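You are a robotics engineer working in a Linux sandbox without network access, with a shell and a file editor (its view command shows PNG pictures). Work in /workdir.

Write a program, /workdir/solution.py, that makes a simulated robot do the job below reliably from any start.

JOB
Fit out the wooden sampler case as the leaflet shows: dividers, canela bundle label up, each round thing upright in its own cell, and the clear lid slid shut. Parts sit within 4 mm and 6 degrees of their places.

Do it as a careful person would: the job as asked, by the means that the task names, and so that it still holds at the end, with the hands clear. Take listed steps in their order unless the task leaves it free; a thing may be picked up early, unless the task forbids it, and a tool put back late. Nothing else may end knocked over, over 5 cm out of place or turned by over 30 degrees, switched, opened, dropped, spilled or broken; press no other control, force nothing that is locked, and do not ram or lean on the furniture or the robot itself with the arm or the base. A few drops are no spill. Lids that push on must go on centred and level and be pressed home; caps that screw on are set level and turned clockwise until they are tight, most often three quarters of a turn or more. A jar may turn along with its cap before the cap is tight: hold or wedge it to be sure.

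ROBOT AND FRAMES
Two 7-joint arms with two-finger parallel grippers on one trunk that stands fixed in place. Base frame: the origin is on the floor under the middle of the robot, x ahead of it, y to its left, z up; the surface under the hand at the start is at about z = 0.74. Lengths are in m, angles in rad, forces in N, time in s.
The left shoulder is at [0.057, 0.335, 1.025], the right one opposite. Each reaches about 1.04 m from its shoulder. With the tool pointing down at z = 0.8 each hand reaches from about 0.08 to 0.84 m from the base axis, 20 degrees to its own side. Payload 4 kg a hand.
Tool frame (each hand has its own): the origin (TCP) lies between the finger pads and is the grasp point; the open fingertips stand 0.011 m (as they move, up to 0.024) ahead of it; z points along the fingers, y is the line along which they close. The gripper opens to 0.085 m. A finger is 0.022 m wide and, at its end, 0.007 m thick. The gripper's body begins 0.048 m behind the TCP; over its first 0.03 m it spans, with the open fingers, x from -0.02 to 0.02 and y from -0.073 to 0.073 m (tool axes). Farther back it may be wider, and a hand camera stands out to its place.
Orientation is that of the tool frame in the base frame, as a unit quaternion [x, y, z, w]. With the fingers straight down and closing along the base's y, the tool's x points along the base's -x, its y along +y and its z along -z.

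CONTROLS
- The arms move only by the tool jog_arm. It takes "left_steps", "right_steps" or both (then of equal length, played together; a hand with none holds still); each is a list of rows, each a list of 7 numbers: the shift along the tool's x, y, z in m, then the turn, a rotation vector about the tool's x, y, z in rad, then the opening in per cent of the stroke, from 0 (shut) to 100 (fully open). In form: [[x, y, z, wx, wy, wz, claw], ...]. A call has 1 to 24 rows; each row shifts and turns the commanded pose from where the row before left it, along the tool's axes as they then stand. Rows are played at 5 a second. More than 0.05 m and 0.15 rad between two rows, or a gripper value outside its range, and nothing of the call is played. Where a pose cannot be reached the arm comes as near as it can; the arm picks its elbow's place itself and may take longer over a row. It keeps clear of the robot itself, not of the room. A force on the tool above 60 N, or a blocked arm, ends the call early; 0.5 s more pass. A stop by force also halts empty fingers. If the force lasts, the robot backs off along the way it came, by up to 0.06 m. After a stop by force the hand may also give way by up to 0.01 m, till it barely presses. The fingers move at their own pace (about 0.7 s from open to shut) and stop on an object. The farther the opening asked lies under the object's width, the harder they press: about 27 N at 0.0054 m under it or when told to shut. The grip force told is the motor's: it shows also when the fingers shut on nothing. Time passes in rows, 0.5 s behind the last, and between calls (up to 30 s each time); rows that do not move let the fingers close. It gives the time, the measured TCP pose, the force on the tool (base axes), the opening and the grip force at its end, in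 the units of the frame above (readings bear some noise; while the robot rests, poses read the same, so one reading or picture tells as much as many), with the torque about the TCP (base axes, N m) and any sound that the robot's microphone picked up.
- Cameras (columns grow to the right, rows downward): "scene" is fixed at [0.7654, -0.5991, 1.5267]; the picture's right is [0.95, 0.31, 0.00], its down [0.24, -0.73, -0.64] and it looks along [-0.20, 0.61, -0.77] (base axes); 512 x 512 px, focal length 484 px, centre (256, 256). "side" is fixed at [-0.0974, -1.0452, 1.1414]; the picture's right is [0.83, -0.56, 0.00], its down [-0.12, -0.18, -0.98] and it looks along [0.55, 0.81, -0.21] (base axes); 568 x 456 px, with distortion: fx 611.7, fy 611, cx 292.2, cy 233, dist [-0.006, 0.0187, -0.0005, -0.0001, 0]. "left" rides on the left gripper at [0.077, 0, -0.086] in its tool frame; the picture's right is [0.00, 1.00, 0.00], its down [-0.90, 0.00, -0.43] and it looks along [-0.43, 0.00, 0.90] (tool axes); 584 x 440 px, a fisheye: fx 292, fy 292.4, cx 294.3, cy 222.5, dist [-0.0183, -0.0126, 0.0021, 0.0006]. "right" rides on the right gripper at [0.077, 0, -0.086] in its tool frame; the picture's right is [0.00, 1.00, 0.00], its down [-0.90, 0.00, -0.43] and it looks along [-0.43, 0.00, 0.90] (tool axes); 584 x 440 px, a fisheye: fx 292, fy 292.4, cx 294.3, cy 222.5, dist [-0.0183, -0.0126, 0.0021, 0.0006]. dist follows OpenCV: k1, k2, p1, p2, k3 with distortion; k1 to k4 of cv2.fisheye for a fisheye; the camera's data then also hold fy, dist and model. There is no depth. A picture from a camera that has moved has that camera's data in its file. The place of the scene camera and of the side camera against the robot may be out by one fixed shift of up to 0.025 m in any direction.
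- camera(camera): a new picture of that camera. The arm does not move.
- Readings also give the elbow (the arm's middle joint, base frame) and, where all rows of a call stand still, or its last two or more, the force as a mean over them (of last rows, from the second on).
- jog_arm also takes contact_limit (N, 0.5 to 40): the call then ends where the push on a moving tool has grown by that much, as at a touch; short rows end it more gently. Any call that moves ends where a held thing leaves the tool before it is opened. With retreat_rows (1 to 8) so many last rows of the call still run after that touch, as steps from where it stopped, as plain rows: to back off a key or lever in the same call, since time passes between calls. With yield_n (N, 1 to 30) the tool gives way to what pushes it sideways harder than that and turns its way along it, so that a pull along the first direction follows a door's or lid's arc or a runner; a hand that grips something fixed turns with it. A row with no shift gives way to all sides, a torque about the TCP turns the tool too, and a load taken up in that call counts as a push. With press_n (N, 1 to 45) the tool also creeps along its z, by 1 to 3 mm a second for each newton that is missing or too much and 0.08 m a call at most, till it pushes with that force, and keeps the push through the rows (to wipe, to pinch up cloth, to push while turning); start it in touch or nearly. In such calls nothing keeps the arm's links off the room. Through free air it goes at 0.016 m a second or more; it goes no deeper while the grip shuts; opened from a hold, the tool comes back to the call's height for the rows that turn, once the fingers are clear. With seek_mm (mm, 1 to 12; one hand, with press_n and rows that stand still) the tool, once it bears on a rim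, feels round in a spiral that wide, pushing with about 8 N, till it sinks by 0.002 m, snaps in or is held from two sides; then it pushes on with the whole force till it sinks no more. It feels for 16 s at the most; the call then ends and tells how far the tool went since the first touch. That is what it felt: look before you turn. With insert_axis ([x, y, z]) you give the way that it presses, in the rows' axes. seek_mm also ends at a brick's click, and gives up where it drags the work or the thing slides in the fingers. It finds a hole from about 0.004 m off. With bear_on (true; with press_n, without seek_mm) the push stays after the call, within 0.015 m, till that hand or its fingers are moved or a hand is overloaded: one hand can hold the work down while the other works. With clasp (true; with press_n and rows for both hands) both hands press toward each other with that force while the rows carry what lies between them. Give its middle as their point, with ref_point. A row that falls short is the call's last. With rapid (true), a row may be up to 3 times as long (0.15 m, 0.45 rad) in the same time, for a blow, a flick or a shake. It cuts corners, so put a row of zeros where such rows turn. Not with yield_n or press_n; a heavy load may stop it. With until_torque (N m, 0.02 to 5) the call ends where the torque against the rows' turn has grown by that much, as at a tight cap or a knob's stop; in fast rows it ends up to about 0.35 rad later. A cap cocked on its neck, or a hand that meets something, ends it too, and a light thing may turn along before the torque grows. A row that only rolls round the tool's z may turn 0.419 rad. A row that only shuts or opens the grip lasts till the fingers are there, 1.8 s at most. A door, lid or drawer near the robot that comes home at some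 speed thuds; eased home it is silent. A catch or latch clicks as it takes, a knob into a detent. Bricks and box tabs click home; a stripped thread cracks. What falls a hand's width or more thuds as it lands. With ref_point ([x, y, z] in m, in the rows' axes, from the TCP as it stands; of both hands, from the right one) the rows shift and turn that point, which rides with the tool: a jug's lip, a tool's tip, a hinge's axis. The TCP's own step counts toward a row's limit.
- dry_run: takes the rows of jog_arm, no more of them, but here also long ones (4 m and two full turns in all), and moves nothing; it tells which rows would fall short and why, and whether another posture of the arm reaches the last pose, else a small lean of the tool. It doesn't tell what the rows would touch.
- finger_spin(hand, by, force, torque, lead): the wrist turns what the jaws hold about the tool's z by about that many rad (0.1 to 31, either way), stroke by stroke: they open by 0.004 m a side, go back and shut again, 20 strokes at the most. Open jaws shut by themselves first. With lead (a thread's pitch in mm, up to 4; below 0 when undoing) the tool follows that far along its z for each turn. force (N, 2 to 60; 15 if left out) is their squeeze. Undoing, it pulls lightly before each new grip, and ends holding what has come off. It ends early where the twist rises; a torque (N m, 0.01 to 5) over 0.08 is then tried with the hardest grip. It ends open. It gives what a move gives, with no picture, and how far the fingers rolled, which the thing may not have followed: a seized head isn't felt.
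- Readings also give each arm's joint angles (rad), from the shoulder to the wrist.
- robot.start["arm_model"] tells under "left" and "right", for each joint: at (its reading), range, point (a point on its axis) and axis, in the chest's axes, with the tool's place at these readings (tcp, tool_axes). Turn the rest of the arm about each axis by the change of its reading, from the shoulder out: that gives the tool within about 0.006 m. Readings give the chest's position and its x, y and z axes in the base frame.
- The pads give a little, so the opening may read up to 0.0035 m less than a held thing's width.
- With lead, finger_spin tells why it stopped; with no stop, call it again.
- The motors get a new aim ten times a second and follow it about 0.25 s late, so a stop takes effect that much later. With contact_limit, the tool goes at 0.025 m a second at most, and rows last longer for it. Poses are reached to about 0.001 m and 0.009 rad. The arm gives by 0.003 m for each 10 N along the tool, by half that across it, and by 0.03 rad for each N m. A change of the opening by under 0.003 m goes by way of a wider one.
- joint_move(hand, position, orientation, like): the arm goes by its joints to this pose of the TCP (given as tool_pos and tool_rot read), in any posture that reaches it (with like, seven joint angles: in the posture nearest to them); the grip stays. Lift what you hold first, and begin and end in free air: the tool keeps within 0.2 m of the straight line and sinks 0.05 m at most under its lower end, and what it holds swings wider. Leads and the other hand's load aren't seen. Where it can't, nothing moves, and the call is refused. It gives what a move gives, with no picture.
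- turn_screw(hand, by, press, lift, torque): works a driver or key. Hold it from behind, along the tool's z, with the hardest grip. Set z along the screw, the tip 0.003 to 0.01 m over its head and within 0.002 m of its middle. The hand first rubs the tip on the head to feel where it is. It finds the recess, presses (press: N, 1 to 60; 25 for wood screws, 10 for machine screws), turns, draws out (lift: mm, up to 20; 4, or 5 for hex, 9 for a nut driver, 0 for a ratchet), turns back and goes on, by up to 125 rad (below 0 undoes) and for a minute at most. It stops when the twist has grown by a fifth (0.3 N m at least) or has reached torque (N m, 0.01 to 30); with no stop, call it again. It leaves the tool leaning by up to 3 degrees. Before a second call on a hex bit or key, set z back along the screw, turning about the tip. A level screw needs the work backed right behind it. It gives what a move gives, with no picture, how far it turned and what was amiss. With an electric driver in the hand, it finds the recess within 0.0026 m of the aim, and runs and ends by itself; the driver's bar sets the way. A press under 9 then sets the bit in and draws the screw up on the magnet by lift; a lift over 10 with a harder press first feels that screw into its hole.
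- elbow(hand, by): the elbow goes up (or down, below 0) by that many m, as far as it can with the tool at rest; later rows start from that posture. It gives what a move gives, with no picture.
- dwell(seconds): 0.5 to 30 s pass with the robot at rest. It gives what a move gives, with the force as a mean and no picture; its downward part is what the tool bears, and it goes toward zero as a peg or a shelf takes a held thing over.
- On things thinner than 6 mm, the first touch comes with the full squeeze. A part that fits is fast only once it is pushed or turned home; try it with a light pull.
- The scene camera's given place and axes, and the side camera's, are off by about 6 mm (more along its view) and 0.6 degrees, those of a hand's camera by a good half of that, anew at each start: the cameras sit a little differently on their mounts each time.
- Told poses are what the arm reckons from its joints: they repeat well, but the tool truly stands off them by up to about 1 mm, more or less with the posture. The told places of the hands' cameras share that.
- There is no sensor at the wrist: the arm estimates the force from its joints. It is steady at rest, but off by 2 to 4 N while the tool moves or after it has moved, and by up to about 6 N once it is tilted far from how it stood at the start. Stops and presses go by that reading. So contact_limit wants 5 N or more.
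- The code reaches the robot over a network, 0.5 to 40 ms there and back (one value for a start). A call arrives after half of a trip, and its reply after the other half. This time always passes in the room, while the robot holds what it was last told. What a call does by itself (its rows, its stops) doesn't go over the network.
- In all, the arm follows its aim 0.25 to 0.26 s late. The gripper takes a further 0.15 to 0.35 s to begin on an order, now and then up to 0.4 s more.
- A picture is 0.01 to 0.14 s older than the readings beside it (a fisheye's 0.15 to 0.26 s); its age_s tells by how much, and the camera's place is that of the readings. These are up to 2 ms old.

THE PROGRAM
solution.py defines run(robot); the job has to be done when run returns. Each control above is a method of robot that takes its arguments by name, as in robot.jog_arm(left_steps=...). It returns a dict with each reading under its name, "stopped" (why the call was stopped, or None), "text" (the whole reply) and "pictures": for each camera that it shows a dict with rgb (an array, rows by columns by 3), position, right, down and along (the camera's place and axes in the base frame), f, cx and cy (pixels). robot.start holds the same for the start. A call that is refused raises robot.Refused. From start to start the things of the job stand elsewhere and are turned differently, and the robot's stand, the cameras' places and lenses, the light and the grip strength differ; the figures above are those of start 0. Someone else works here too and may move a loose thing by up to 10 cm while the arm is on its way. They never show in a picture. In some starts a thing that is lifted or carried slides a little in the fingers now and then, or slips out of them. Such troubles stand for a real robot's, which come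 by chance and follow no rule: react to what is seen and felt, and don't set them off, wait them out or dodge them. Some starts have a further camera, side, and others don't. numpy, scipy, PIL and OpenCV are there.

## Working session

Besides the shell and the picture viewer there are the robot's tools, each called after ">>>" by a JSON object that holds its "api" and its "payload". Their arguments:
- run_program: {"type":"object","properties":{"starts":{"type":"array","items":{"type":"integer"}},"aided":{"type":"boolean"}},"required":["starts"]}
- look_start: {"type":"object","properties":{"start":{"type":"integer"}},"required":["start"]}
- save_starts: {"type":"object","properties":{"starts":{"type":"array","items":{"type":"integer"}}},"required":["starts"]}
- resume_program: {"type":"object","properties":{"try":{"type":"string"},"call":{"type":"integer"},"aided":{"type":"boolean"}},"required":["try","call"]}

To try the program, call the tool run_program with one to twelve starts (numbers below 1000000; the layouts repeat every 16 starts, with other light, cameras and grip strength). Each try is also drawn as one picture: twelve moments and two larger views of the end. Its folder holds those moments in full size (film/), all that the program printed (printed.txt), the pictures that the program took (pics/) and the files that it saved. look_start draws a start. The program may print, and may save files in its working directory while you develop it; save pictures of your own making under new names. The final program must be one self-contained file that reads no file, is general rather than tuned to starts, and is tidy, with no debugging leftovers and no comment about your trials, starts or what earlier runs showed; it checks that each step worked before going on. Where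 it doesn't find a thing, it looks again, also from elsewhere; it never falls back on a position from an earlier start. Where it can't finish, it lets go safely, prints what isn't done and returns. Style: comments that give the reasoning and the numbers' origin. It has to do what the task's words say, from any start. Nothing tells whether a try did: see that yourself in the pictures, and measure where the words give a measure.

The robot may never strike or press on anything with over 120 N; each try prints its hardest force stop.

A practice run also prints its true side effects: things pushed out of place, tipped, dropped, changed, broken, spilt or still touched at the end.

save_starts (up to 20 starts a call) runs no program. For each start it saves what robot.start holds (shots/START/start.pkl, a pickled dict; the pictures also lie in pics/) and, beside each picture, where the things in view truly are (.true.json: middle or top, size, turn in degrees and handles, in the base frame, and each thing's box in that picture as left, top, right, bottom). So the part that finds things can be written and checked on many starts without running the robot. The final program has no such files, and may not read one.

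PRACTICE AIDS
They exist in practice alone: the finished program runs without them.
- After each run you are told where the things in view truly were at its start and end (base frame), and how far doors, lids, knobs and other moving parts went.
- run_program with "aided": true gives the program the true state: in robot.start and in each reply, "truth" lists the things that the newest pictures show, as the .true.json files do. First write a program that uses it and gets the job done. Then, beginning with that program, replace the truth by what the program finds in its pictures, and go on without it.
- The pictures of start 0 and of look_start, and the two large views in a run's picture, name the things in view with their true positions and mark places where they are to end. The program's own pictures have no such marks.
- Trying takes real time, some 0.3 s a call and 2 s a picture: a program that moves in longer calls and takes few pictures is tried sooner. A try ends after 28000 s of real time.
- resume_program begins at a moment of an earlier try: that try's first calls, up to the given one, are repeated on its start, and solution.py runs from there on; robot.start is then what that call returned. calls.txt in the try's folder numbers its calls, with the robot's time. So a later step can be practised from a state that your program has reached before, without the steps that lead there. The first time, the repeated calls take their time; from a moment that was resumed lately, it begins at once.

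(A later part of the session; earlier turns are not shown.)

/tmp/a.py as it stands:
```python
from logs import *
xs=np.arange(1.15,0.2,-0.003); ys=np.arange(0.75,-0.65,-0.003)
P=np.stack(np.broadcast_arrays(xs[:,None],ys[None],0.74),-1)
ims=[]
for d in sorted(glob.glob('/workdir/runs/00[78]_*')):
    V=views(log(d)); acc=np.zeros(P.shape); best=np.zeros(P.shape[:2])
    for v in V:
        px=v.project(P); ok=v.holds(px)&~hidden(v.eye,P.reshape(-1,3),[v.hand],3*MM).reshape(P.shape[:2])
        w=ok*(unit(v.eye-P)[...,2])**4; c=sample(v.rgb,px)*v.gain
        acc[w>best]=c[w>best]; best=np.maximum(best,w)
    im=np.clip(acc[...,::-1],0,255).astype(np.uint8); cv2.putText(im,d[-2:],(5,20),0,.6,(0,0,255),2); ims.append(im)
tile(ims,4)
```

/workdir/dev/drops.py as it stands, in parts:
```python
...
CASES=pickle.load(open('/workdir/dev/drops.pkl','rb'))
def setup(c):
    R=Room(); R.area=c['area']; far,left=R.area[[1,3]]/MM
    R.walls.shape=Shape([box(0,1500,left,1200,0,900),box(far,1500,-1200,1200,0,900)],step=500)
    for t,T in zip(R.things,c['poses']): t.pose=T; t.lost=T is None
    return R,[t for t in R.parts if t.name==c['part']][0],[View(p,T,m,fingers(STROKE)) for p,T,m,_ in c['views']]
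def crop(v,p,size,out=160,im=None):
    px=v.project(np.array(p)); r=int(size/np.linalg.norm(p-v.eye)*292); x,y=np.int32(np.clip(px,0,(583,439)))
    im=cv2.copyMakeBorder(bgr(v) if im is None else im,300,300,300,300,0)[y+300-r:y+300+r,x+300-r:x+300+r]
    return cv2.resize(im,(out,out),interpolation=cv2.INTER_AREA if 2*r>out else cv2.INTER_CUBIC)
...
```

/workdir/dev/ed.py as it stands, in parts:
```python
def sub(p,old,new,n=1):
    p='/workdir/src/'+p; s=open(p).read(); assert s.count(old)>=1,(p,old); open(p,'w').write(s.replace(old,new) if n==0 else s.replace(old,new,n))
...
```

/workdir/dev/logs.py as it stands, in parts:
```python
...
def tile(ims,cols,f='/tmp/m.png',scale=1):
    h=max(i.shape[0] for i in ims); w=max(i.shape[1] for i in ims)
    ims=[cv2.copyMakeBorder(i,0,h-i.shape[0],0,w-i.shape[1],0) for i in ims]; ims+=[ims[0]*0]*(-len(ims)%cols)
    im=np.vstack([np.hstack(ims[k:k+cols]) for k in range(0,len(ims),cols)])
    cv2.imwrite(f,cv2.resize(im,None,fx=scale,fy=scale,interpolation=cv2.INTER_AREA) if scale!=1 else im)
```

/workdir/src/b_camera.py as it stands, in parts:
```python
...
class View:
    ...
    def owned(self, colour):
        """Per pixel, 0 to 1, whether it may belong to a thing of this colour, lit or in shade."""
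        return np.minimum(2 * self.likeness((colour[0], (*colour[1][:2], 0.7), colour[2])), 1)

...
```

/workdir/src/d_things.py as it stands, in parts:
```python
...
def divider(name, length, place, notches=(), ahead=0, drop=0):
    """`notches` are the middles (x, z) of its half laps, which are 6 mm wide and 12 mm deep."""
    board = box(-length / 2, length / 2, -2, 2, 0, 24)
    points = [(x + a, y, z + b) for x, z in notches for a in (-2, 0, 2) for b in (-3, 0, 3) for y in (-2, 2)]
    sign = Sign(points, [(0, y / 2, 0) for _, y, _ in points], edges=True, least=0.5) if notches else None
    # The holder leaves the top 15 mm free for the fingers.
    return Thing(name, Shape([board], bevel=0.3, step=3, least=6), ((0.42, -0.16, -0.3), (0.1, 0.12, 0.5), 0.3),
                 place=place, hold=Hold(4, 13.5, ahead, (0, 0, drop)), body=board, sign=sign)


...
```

```bash
cd /workdir; for f in build ed notes rec replay logs fake plan m_drop drops t_trace a calls show rooms; do echo "=== $f"; cat dev/$f.py; done; ls runs; ls runs/017*
```

```text
=== build
"""build.py [main.py]: concatenates src/*.py (+ a dev main and the recorder) into solution.py"""
import sys,glob
final=len(sys.argv)<2
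s=''.join(open(f).read() for f in sorted(glob.glob('/workdir/src/*.py')))
if not final:
    for f in sys.argv[1:]: s+='\n\n'+open(f).read()
    s+='\n\n'+open('/workdir/dev/rec.py').read()
open('/workdir/solution.py','w').write(s)
=== ed
def sub(p,old,new,n=1):
    p='/workdir/src/'+p; s=open(p).read(); assert s.count(old)>=1,(p,old); open(p,'w').write(s.replace(old,new) if n==0 else s.replace(old,new,n))
def between(p,a,b,new):
    p='/workdir/src/'+p; s=open(p).read(); i=s.index(a); j=s.index(b,i) if b else len(s); open(p,'w').write(s[:i]+new+s[j:])
=== notes
NAMES={'case':'wooden sampler case','canela bundle':'canela bar bundle','copal tin':'copal resin tin','mirra tin':'mirra resin tin','rosa tin':'rosa resin tin','champa tub':'champa cone tub','pino tub':'pino cone tub','clay burner':'clay cone burner','lid':'clear sliding lid','left short divider':'short divider','right short divider':'short divider'}
NOTES=[]
_init=Job.__init__
def _keep(s,robot):
    global JOB
    JOB=s; _init(s,robot)
Job.__init__=_keep
def note(what,thing,T,value):
    d=twist_of(inv(thing.pose)@T)*[1e3,1e3,1e3,1/DEG,1/DEG,1/DEG]
    line='%3d %-8s %-12s %.3f d[%s]'%(len(REC.log)-1,what,thing.name[:12],value,' '.join('%5.1f'%x for x in d))
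    ts=[t for t in REC.log[-1][2].get('truth') or [] if t['name']==NAMES.get(thing.name,thing.name)]
    if ts and what not in('bed','pushed'):
        c=apply(T,thing.shape.middle); t=min(ts,key=lambda t:np.linalg.norm(t['centre']-c))
        e=(c-t['centre'])@T[:3,:3]*1e3; line+=' err[%5.1f %5.1f %5.1f] yaw %4.0f tilt %s'%(*e,wrap(yaw_of(T)/DEG-t['yaw'],90),t['tilt'])
    NOTES.append(line)
    open('notes.txt','a').write(line+'\n')

_install=Job.install
def install(s,part):
    _install(s,part)
    tr=[x for x in REC.log if x[2].get('truth')][-1][2]['truth']
    cs=[t for t in tr if t['name']==NAMES['case']]; ts=[t for t in tr if t['name']==NAMES.get(part.name,part.name)]
    if cs and ts:
        C=s.room.case.pose.copy(); C[:2,3]=cs[0]['centre'][:2]; want=apply(part.place,part.shape.middle)
        e,t=min(((apply(inv(C),t['centre'])-want,t) for t in ts),key=lambda x:np.linalg.norm(x[0]))
        line='    == %-12s off %s tilt %s t %.0f'%(part.name[:12],np.round(e*1e3,1),t['tilt'],REC.t)
        open('notes.txt','a').write(line+'\n')
        if np.abs(e).max()>.003 or t['tilt']>3: print(line)
Job.install=install
=== rec
import pickle, traceback
np.set_printoptions(precision=3, suppress=True, linewidth=170)
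class Rec:
    def __init__(s, robot):
        s.r=robot; s.start=robot.start; s.Refused=robot.Refused; s.log=[('start',None,robot.start)]; s.t=0
    def __getattr__(s,name):
        def call(**kw):
            out=getattr(s.r,name)(**kw); s.log.append((name,kw,out)); s.t=out.get('t',s.t); return out
        return call
_run=run
def run(robot):
    global REC
    REC=Rec(robot)
    try: _run(REC)
    except Exception: print(traceback.format_exc()[-700:])
    finally:
        for _,_,out in REC.log:
            for p in out.get('pictures',{}).values(): p['rgb']=cv2.imencode('.png',np.asarray(p['rgb']))[1]
        pickle.dump(REC.log,open('log.pkl','wb'))
        print('calls',len(REC.log),'t',REC.t)
=== replay
"""Feeds a logged try's replies to the code that ran it (or to the present source)."""
from logs import *
class End(BaseException): pass
class Replay:
    class Refused(Exception): pass
    def __init__(s,L,until=10**9): s.L=L; s.start=L[0][2]; s.log=L[:1]; s.until=until
    def __getattr__(s,name):
        def call(**kw):
            i=len(s.log)
            if i>=len(s.L) or i>s.until: raise End('end of log')
            if s.L[i][0]!=name: raise End(f'diverged at {i}: {name} vs {s.L[i][0]}')
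            s.log.append(s.L[i]); return s.L[i][2]
        return call
def replay(run,until=10**9,hook=None,current=False):
    import os
    d=glob.glob(f'/workdir/runs/{run}*')[0]; os.chdir('/tmp')
    if current: g=lib('/workdir/dev/notes.py'); g['_run']=g['run']
    else: g={'__name__':'sol'}; exec(compile(open(d+'/solution.py').read(),d+'/solution.py','exec'),g)
    g['REC']=r=Replay(log(d),until)
    if hook: hook(g)
    try: g['_run'](r)
    except End as e: print(e)
    except g["Setback"] as e: print("Setback",e)
    return g
=== logs
import sys,glob,pickle
sys.path.insert(0,'/workdir/dev')
import numpy as np, cv2
from fake import lib
from scipy.spatial.transform import Rotation as Rot
np.set_printoptions(precision=3,suppress=True,linewidth=170)
G=lib(); globals().update({k:v for k,v in G.items() if not k.startswith('__')})
def log(d):
    L=pickle.load(open((d if '/' in d else glob.glob(f'/workdir/runs/{d}*')[0])+'/log.pkl','rb'))
    for _,_,out in L:
        for p in out.get('pictures',{}).values():
            if p['rgb'].ndim<3: p['rgb']=cv2.imdecode(p['rgb'],1)
    return L
class A0:
    def __init__(s): s.mount=np.zeros(6)
ARMS={'right':A0(),'left':A0()}
def views(L,start=True):
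    """[(call number, side, View)] with .truth and .opening"""
    out=[]; st=None
    for a in ARMS.values(): a.mount=np.zeros(6)
    for i,(n,kw,r) in enumerate(L):
        if 'left_tool_pos' in r: st=r
        for h,p in r.get('pictures',{}).items():
            if h in('left','right') and (start or i):
                v=View(p,pose(st[h+'_tool_pos'],Rot.from_quat(st[h+'_tool_rot']).as_rotvec()),ARMS[h].mount,fingers(st[h+'_opening']+MM)); v.opening=st[h+'_opening']; v.truth=r.get('truth'); v.side=h; v.n=i
                out.append(v)
    return out
def truths(L):
    T={}
    for n,kw,r in L:
        k=0
        for t in r.get('truth') or []:
            T.setdefault(t['name'],[]).append(t)
    return T
def bgr(v,g=0.7): return np.clip(255*(v.rgb[...,::-1]/255)**g,0,255).astype(np.uint8)
def dots(im,v,shape,T,scale=1,col=(255,0,255),covers=()):
    o=Outline(v,shape,T,covers)
    for p in o.pixels: cv2.circle(im,tuple(np.int32(((p+.5)*scale-.5)*16)),10,col,-1,cv2.LINE_AA,4)
def tile(ims,cols,f='/tmp/m.png',scale=1):
    h=max(i.shape[0] for i in ims); w=max(i.shape[1] for i in ims)
    ims=[cv2.copyMakeBorder(i,0,h-i.shape[0],0,w-i.shape[1],0) for i in ims]; ims+=[ims[0]*0]*(-len(ims)%cols)
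    im=np.vstack([np.hstack(ims[k:k+cols]) for k in range(0,len(ims),cols)])
    cv2.imwrite(f,cv2.resize(im,None,fx=scale,fy=scale,interpolation=cv2.INTER_AREA) if scale!=1 else im)
=== fake
"""A kinematics-only stand-in for the robot, for catching errors offline."""
import sys,pickle,numpy as np
from scipy.spatial.transform import Rotation as Rot
def lib(*extra):
    import glob
    g={'__name__':'sol'}; 
    for f in sorted(glob.glob('/workdir/src/*.py'))+list(extra): exec(compile(open(f).read(),f,'exec'),g)
    return g
class Fake:
    class Refused(Exception): pass
    def __init__(s,start,g):
        s.start=start; s.g=g; s.st={k:v for k,v in start.items() if k not in('pictures',)}; s.ch={h:g['Chain'](start,h) for h in('left','right')}; s.t=0
    def T(s,h): return s.g['pose'](s.st[h+'_tool_pos'],Rot.from_quat(s.st[h+'_tool_rot']).as_rotvec())
    def put(s,h,T,q):
        s.st[h+'_tool_pos']=T[:3,3]; s.st[h+'_tool_rot']=Rot.from_matrix(T[:3,:3]).as_quat(); s.st[h+'_joint angles']=q
    def jog_arm(s,**kw):
        for h in('left','right'):
            for r in kw.get(h+'_steps',[]):
                assert np.linalg.norm(r[:3])<=0.05 and np.linalg.norm(r[3:6])<=0.15,r
                T=s.T(h)@s.g['nudge'](r[:6]); q=s.ch[h].solve(T,s.st[h+'_joint angles']); assert q is not None; s.put(h,T,q); s.t+=.2; s.st[h+'_opening']=r[6]*.00085
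        s.t+=.5; s.st['t']=s.t; return dict(s.st)
    def joint_move(s,hand,position,orientation,like):
        s.put(hand,s.g['pose'](position,Rot.from_quat(orientation).as_rotvec()),like); return dict(s.st)
    def camera(s,camera): return {'pictures':s.start['pictures']}
if __name__=='__main__':
    np.set_printoptions(precision=3,suppress=True,linewidth=170)
    g=lib(sys.argv[1])
    for n in map(int,sys.argv[2:]):
        r=Fake(pickle.load(open(f'/workdir/shots/{n}/start.pkl','rb')),g); g['run'](r); print(n,'t',r.t)
=== plan
from rooms import *
from fake import Fake
import time
for k in map(int,sys.argv[1:]):
    R=fill(Room(),k); f=Fake(ROOMS[k]['start'],G); R.arms=[Arm(f,s,R) for s in('right','left')]
    out=[]; t0=time.time()
    for p in R.parts:
        w=choose(R,p)
        if w is None or w.cost>COMFORT:
            t=time.time(); site=better_site(R,p,w.cost if w else np.inf)
            out.append('[%s %.1f -> %s %.0fs]'%(p.name[:5],w.cost if w else np.inf,None if site is None else np.round([*(site[:2,3]-R.case.pose[:2,3])*100,wrap(yaw_of(site)-yaw_of(R.case.pose))/DEG]).astype(int),time.time()-t))
            if site is not None:
                path=between(R.case.pose,site)
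                for q in in_the_way(R,path):
                    w=choose(R,q,False); a=w.arm; a.load=q; a.grasp=inv(w.grip); q.pose=q.pose@w.turn; old=q.pose; q.pose=free_spot(a,path); a.load=None; out.append('aside %s %.2f'%(q.name[:4],np.linalg.norm((old-q.pose)[:2,3])))
                mid=flat(*site[:2,3],yaw_of(R.case.pose)); turn=wrap(yaw_of(site)-yaw_of(mid)); n=int(np.ceil(abs(turn)/(95*DEG)))
                for T in [mid]+[mid@pose(turn=turn*(i+1)/n*UP) for i in range(n)]:
                    d=best_drag(R,T); out.append('D'+(d[0].side[0] if d else 'XXX')); R.put(R.case,T)
            w=choose(R,p)
        out.append('%s%.1f'%(w.arm.side[0],w.cost) if w else 'XXX')
        p.pose=R.case.pose@p.place
    print(k,' '.join(out),'%.0fs'%(time.time()-t0),flush=True)
=== m_drop
def run(robot):
    job=Job(robot); job.take_stock(); room=job.room; case=room.case
    rng=np.random.default_rng(int(abs(case.pose[0,3])*1e5))
    parts=[room.bundle,*room.dividers,*room.pots]
    inside=list(rng.permutation(len(parts))[:3])
    for k,part in enumerate(parts):
        try:
            way=job.fetch(part,placing=False); arm=way.arm
            if k in inside: spot=case.pose@flat(*rng.uniform(-.06,.06,2),z=0); spot=flat(*spot[:2,3],yaw_of(part.pose)+rng.uniform(-.6,.6))
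            else: spot=free_spot(arm)
            T=lifted(spot,0.075)@inv(arm.grasp)
            arm.travel(T)
            a=0 if k in inside else rng.uniform(.6,1.1)
            if a: 
                for sg in (1,-1):
                    U=lifted(T,0.0)@pose(turn=(sg*a,0,0))
                    if arm.passable(glide(T,U),arm.opening): arm.move(U,rest=1); break
            arm.grip(part.hold.width+0.02); arm.load=None; part.pose=None
            arm.run([],rest=4)
            arm.move(lifted(T,0.02))
            here=Thing('x',None); here.pose=flat(*spot[:2,3])
            print(part.name,len(REC.log),k in inside,round(a,2))
            for off,h in (((0,0),.2),((0.07,0),.14),((-.05,.06),.14),((-.05,-.06),.14)):
                job.vantage(here,h,[off],[arm])
            t=[t for t in REC.log[-1][2]['truth'] if t['name']==NAMES.get(part.name,part.name)]
            if t:
                t=min(t,key=lambda t:np.linalg.norm(t['centre'][:2]-spot[:2,3])); print('  ',np.round(t['centre'][:2]-spot[:2,3],3),t['centre'][2],t['tilt'])
                part.pose=flat(*t['centre'][:2],t['yaw']*DEG)
        except Setback as e: print(part.name,e); arm.load=None
=== drops
"""The dropped-part pictures of run 017 as test cases: (room, part, views, truth)."""
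from replay import *
import copy,os
def harvest(run):
    out=[]
    def hook(g):
        J=g['Job']; van=J.vantage; fet=J.fetch
        def fetch(s,part,placing=True):
            out.append(dict(part=part.name,views=[])); return fet(s,part,placing)
        def vantage(s,thing,*a):
            v=van(s,thing,*a)
            if thing.name=='x':
                c=out[-1]; r=g['REC'].log[-1][2]; side=list(r['pictures'])[0]
                c['views'].append((r['pictures'][side],v.tool,v.mount.copy(),side)); c['hint']=thing.pose
                c['poses']=[None if t.pose is None else t.pose.copy() for t in s.room.things]; c['area']=s.room.area
                ts=[t for t in r['truth'] if t['name']==g['NAMES'].get(c['part'],c['part'])]
                if ts: c['truth']=min(ts,key=lambda t:np.linalg.norm(t['centre'][:2]-thing.pose[:2,3]))
                c['all']=r['truth']
            return v
        J.vantage=vantage; J.fetch=fetch
    replay(run,hook=hook)
    return [dict(c,run=run) for c in out if len(c['views'])==4]
if not os.path.exists('/workdir/dev/drops.pkl'):
    pickle.dump([c for r in('017_start33','017_start36','017_start39') for c in harvest(r)],open('/workdir/dev/drops.pkl','wb'))
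CASES=pickle.load(open('/workdir/dev/drops.pkl','rb'))
def setup(c):
    R=Room(); R.area=c['area']; far,left=R.area[[1,3]]/MM
    R.walls.shape=Shape([box(0,1500,left,1200,0,900),box(far,1500,-1200,1200,0,900)],step=500)
    for t,T in zip(R.things,c['poses']): t.pose=T; t.lost=T is None
    return R,[t for t in R.parts if t.name==c['part']][0],[View(p,T,m,fingers(STROKE)) for p,T,m,_ in c['views']]
def crop(v,p,size,out=160,im=None):
    px=v.project(np.array(p)); r=int(size/np.linalg.norm(p-v.eye)*292); x,y=np.int32(np.clip(px,0,(583,439)))
    im=cv2.copyMakeBorder(bgr(v) if im is None else im,300,300,300,300,0)[y+300-r:y+300+r,x+300-r:x+300+r]
    return cv2.resize(im,(out,out),interpolation=cv2.INTER_AREA if 2*r>out else cv2.INTER_CUBIC)
if __name__=='__main__':
    ims=[]
    for k,c in enumerate(CASES):
        t=c['truth']; print(k,c['run'][-2:],c['part'],t['centre'],t['yaw'],t['tilt'])
        if t['tilt']>5 and t['centre'][2]>.7:
            R,part,V=setup(c)
            for v in V[1:3]:
                im=crop(v,t['centre'],part.shape.radius*1.15+.008); cv2.putText(im,str(k),(2,14),0,.5,(0,255,255),1); ims.append(im)
    tile(ims,8)
=== t_trace
from drops import *
import time
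def report(part,T,t):
    c=apply(T,part.shape.middle); tilt=np.arccos(np.clip(T[2,2],-1,1))/DEG
    return 'err %s tilt %3.0f/%3.0f'%(np.round((c-t['centre'])*1e3),tilt,t['tilt'])
if __name__=='__main__':
  for k in (map(int,sys.argv[1:]) if sys.argv[1:] else [0,1,2,4,7,8,10,11,12,13,15,17,19,20,21,22,23,24,26,29,30,5,18]):
    c=CASES[k]; R,part,V=setup(c); t=c['truth']; t0=time.time()
    part.pose=c['hint']; part.lost=True; s,T=R.trace(part,V,.2)
    if T is None: print(k,'none'); continue
    T=R.rested(part,R.right_way_up(part,V,T))
    print(k,part.name[:10],'%.2f'%s,report(part,T,t),'%.1fs'%(time.time()-t0),flush=True)
=== a
from replay import *
import os
PTS={'div':[],'case':[],'burner':[],'bundle':[]}
def hook(g):
    A=g['Arm']; look=A.look
    def lk(s):
        v=look(s); R=s.room
        if R.lid.pose is None: return v
        for key,things in(('div',R.dividers),('case',[R.case]),('burner',[R.pots[4]]),('bundle',[R.bundle])):
            for t in things:
                if t is s.load: continue
                if key=='case': P=np.random.uniform(-1,1,(60,3))*(.088,.07,0)+(0,0,.0065); P=np.r_[P,np.random.uniform(-1,1,(30,3))*(.09,0,.018)+(0,.0745,.03),np.random.uniform(-1,1,(20,3))*(.09,.002,0)+(0,.08,.0565)]
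                elif key=='div': P=np.random.uniform(-1,1,(40,3))*(.05,0,.004)+(0,0,.016); P[:,1]=np.repeat([-.0025,.0025],20); P=np.r_[P,np.random.uniform(-1,1,(10,3))*(.025,0,0)+(0,0,.0245)]
                elif key=='burner': a=np.random.uniform(0,7,30); P=np.c_[.0205*np.cos(a),.0205*np.sin(a),np.full(30,.018)]; P=np.r_[P,P[:10]*(.83,.83,1.7)]
                else: P=np.random.uniform(-1,1,(20,3))*(.07,.01,0)+(0,0,.0345)
                W=apply(t.pose,P); px=v.project(W); ok=v.holds(px)&~hidden(v.eye,W,[v.hand,*R.solids(R.walls,R.lid,t)],.002)&~hidden(v.eye,W,[(t.shape,t.pose)],0)&(np.linalg.norm(W-v.eye,axis=1)<.3)
                if key=='div': ok&=(np.abs(unit(v.eye-W)@t.pose[:3,1])>.35)|(P[:,2]>.024)
                if ok.any(): PTS[key].append(sample(v.tint,px[ok]))
        return v
    A.look=lk
if not os.path.exists('/tmp/pts.pkl'):
    for r,u in(('016_start54',170),('016_start55',70),('016_start60',80),('016_start51',30),('017_start33',28),('017_start36',28)): replay(r,hook=hook,until=u)
    pickle.dump(PTS,open('/tmp/pts.pkl','wb'))
PTS=pickle.load(open('/tmp/pts.pkl','rb'))
im=np.full((600,700,3),255,np.uint8); Q=lambda p:(int((p[0]+.1)*500),int((.35-p[1])*500))
for x in np.arange(0,1.3,.2): cv2.line(im,Q((x,1)),Q((x,-1)),(220,220,220)); cv2.putText(im,'%.1f'%x,Q((x,.3)),0,.4,0)
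for y in np.arange(-.8,.3,.2): cv2.line(im,Q((-1,y)),Q((2,y)),(220,220,220)); cv2.putText(im,'%.1f'%y,Q((-.1,y)),0,.4,0)
for k,col in(('case',(0,0,255)),('div',(255,0,0)),('burner',(0,160,0)),('bundle',(0,0,0))):
    P=np.concatenate(PTS[k]); P=P[np.random.permutation(len(P))[:2500]]; print(k,len(P),np.percentile(P[:,2],[5,50,95]))
    for p in P: cv2.circle(im,Q(p),0,col,-1)
cv2.imwrite('/tmp/m.png',im)
=== calls
"""calls.py RUN from to : readings of the moving arm"""
from logs import *
L=log(sys.argv[1]); a,b=map(int,sys.argv[2:4]); h='left'; name=sys.argv[4] if len(sys.argv)>4 else None
for i in range(a,min(b+1,len(L))):
    n,kw,r=L[i]
    if n=='jog_arm': h='left' if 'left_steps' in kw else 'right'
    if n=='camera':
        print(i,'camera',kw['camera'],[(t['centre'],t['yaw'],t['tilt']) for t in r.get('truth') or [] if name and name in t['name']]); continue
    T=pose(r[h+'_tool_pos'],Rot.from_quat(r[h+'_tool_rot']).as_rotvec()); rows=np.array(kw.get(h+'_steps',[[0]*7]))
    print(i,n[:3],h[0],len(rows),'t%.1f'%r['t'],np.round((T[:3,3]-(0,0,TABLE))*1e3,1),'az%.2f'%(azimuth_of(T)/DEG),np.round(T[:2,2]/DEG,2),'F',np.round(r[h+'_ft_force'],1),'w%.1f'%(r[h+'_opening']*1e3),'cmd',np.round(rows[:,:3].sum(0)*1e3,1),r['stopped'] or '', r['text'][r['text'].find('sound'):][:60] if 'sound' in r['text'] else '')
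=== show
"""show.py RUN call call ... : the hand pictures of these calls"""
from logs import *
L=log(sys.argv[1]); V={v.n:v for v in views(L,False)}; ims=[]
for n in map(int,sys.argv[2:]):
    v=V[min(V,key=lambda k:abs(k-n))]; im=bgr(v); cv2.putText(im,str(v.n),(4,20),0,.7,(0,255,255),2); ims.append(im)
tile(ims,min(3,len(ims)) if len(ims)!=4 else 2)
=== rooms
"""Rooms as the survey logs give them (cached), for offline planning tests."""
from logs import *
import os
def survey_room(k):
    d=glob.glob(f'/workdir/runs/00[78]_start{32+k}')[0]
    L=log(d); T=truths(L); V=views(L); R=Room(); arms=list(ARMS.values())
    R.map_table(V)
    for th in [R.case,R.leaflet,R.holder,*R.pots,R.bundle,R.lid]:
        if th is R.leaflet: th.pose=R.search(th,V,np.arange(-99,-80,1.5)*DEG)[1]; continue
        th.pose=R.find(th,V)
        if th is R.case: g=[[V,th.pose]]; calibrate(g,arms); th.pose=g[0][1]; R.map_table(V)
        if th is R.holder: R.fill_holder(V)
    R.case.pose=nearest(R.case.pose,flat(0,0,T['wooden sampler case'][0]['yaw']*DEG),np.pi)
    R.lid.pose=nearest(R.lid.pose,flat(0,0,T['clear sliding lid'][0]['yaw']*DEG),np.pi)
    return dict(area=R.area,poses=[t.pose for t in R.things],start={k:v for k,v in L[0][2].items() if k!='pictures'})
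if not os.path.exists('/workdir/dev/rooms.pkl'): pickle.dump([survey_room(k) for k in range(16)],open('/workdir/dev/rooms.pkl','wb'))
ROOMS=pickle.load(open('/workdir/dev/rooms.pkl','rb'))
def fill(R,k):
    R.area=ROOMS[k]['area']; far,left=R.area[[1,3]]/MM
    R.walls.shape=Shape([box(0,1500,left,1200,0,900),box(far,1500,-1200,1200,0,900)],step=500)
    for t,T in zip(R.things,ROOMS[k]['poses']): t.pose=T.copy()
    return R
def draw(R,label='',s=380,extra=()):
    im=np.full((int(.85*s),int(1.25*s),3),255,np.uint8)
    P=lambda p:np.int32(np.stack([(0.65-np.asarray(p)[...,1])*s,(1.1-np.asarray(p)[...,0])*s],-1))
    a=R.area; cv2.rectangle(im,tuple(P((a[0],a[2]))),tuple(P((a[1],a[3]))),(200,235,200),-1)
    for y in(-.335,.335): cv2.circle(im,tuple(P((.057,y))),int(.72*s),(200,200,200),1)
    for t in R.things[1:]:
        if t.pose is None: continue
        for part in t.shape.parts: cv2.polylines(im,[cv2.convexHull(P(apply(t.pose,part)))],True,(0,0,0) if t is not R.lid else (255,0,0),1)
    cv2.arrowedLine(im,tuple(P(R.case.pose[:3,3])),tuple(P(apply(R.case.pose,(0,-.235,0)))),(0,0,255),1)
    for T in extra:
        for part in CASE.parts[:1]: cv2.polylines(im,[cv2.convexHull(P(apply(T,part)))],True,(255,0,255),1)
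        cv2.arrowedLine(im,tuple(P(T[:3,3])),tuple(P(apply(T,(0,-.235,0)))),(255,0,255),1)
    cv2.putText(im,str(label),(4,18),0,.6,(0,0,0),2)
    return im
if __name__=='__main__':
    tile([draw(fill(Room(),k),k) for k in range(16)],4)
    for k in range(16): R=fill(Room(),k); print(k,R.area,R.case.pose[:2,3],round(yaw_of(R.case.pose)/DEG),R.leaflet.pose[:2,3])
002_start3
003_start3
004_start13
005_start14
006_start17
006_start22
006_start24
007_start32
007_start33
007_start34
007_start35
007_start36
007_start37
007_start38
007_start39
008_start40
008_start41
008_start42
008_start43
008_start44
008_start45
008_start46
008_start47
009_start55
010_start55
011_start55
012_start55
013_start55
014_start51
014_start55
015_start51
015_start55
016_start51
016_start54
016_start55
016_start60
017_start33
017_start36
017_start39
runs/017_start33:
calls.txt
film
film.png
log.pkl
notes.txt
pics
printed.txt
solution.py

runs/017_start36:
calls.txt
film
film.png
log.pkl
notes.txt
pics
printed.txt
solution.py

runs/017_start39:
calls.txt
film
film.png
log.pkl
notes.txt
pics
printed.txt
solution.py
```

View /workdir/start0/pics/000_scene.png

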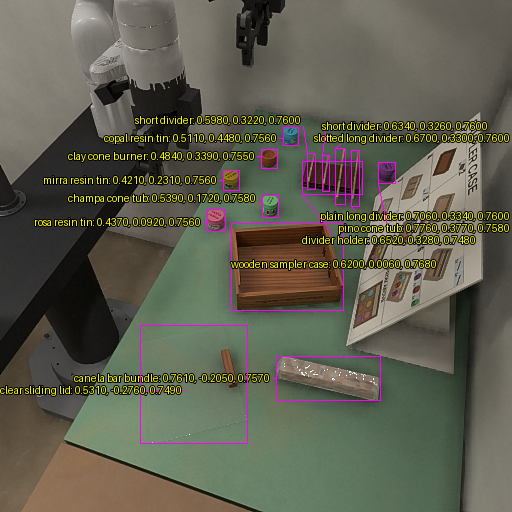

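```bash
cd /workdir/dev; sed -i 's/s.log=L\[:1\]; s.until=until/s.log=L[:1]; s.until=until; s.t=0/' replay.py; rm -f /tmp/pts.pkl; time python3 a.py 2>&1 | tail -20
```

```text
case [[0.82, 0.99], [0.84, 1.0]]
misfit 0.04716506423203835
end of log
case [[0.98, 0.82], [0.98, 0.81]]
misfit 0.03354610865297861
the canela bundle is not where it was
Setback the case or the plain long divider does not hold still
case [[0.7, 0.95], [0.82, 0.99]]
misfit 0.04931402058235848
end of log
case [[0.83, 0.99], [0.7, 0.99]]
misfit 0.033570044188678726
end of log
case [[0.87, 1.0], [0.68, 0.99]]
misfit 0.047059042152126515
end of log
case 2500 [-1.453 -0.548 -0.186]
div 725 [-1.415 -0.144  0.207]
burner 518 [-1.24  -0.56  -0.115]
bundle 462 [0.02  0.151 0.305]
real	0m58.889s
user	1m8.079s
sys	0m2.347s
```

View /tmp/m.png

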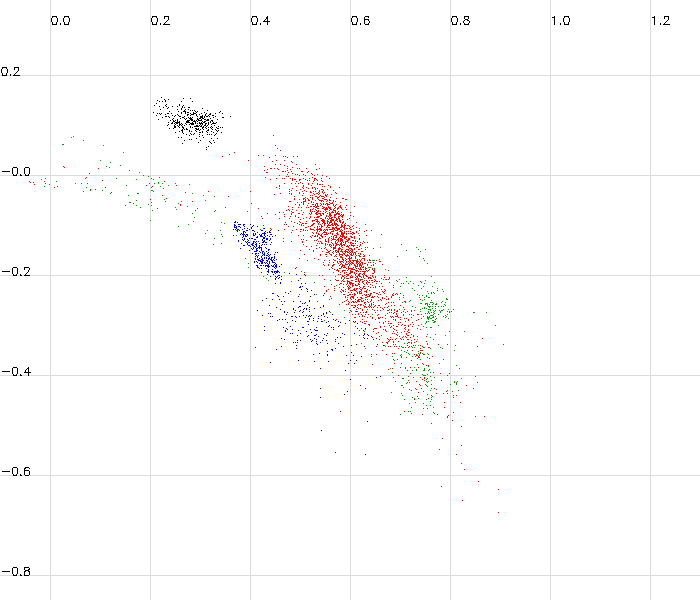

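```bash
cd /workdir/dev; python3 - <<'E'
from ed import *
sub('d_things.py','((0.42, -0.16, -0.3), (0.1, 0.12, 0.5), 0.3)','((0.51, -0.29, -0.45), (0.06, 0.06, 0.5), 0.5)')
E
python3 t_trace.py 1 2 4 11 12 13 21 22 23 24 2>&1 | tail -12
```

```text
1 plain long 1.16 err [-1. -1.  0.] tilt  90/ 90 6.5s
2 slotted lo 1.08 err [-0. -0. -2.] tilt  90/ 90 6.4s
4 none
11 slotted lo 0.81 err [ 0. -0.  0.] tilt   0/  0 5.9s
12 left short 0.74 err [ 1. -1.  0.] tilt  90/ 90 4.9s
13 right shor 1.18 err [ 0. -1.  0.] tilt  90/ 90 5.4s
21 plain long 0.57 err [-0.  1. -1.] tilt  17/ 18 5.9s
22 slotted lo 1.18 err [-1.  0.  0.] tilt  90/ 90 5.8s
23 left short 1.20 err [-1.  0.  0.] tilt  90/ 90 5.0s
24 right shor 1.13 err [-0. -0.  0.] tilt  90/ 90 5.2s
```

```bash
cd /workdir/dev; cat > b.py <<'E'
from drops import *
ims=[]
for k in (4,21,12):
    c=CASES[k]; R,part,V=setup(c); t=c['truth']; print(t['centre'],t['tilt'])
    for v in V[:4]: ims.append(crop(v,t['centre'],.1,200))
    for v in V[:2]: ims.append(crop(v,t['centre'],.1,200,np.uint8(np.dstack([v.owned(part.colour)]*3)*255)))
tile(ims,6)
E
python3 b.py
```

```text
[0.673, 0.263, 0.746] 72
[0.492, -0.005, 0.785] 18
[0.678, 0.472, 0.742] 90
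```

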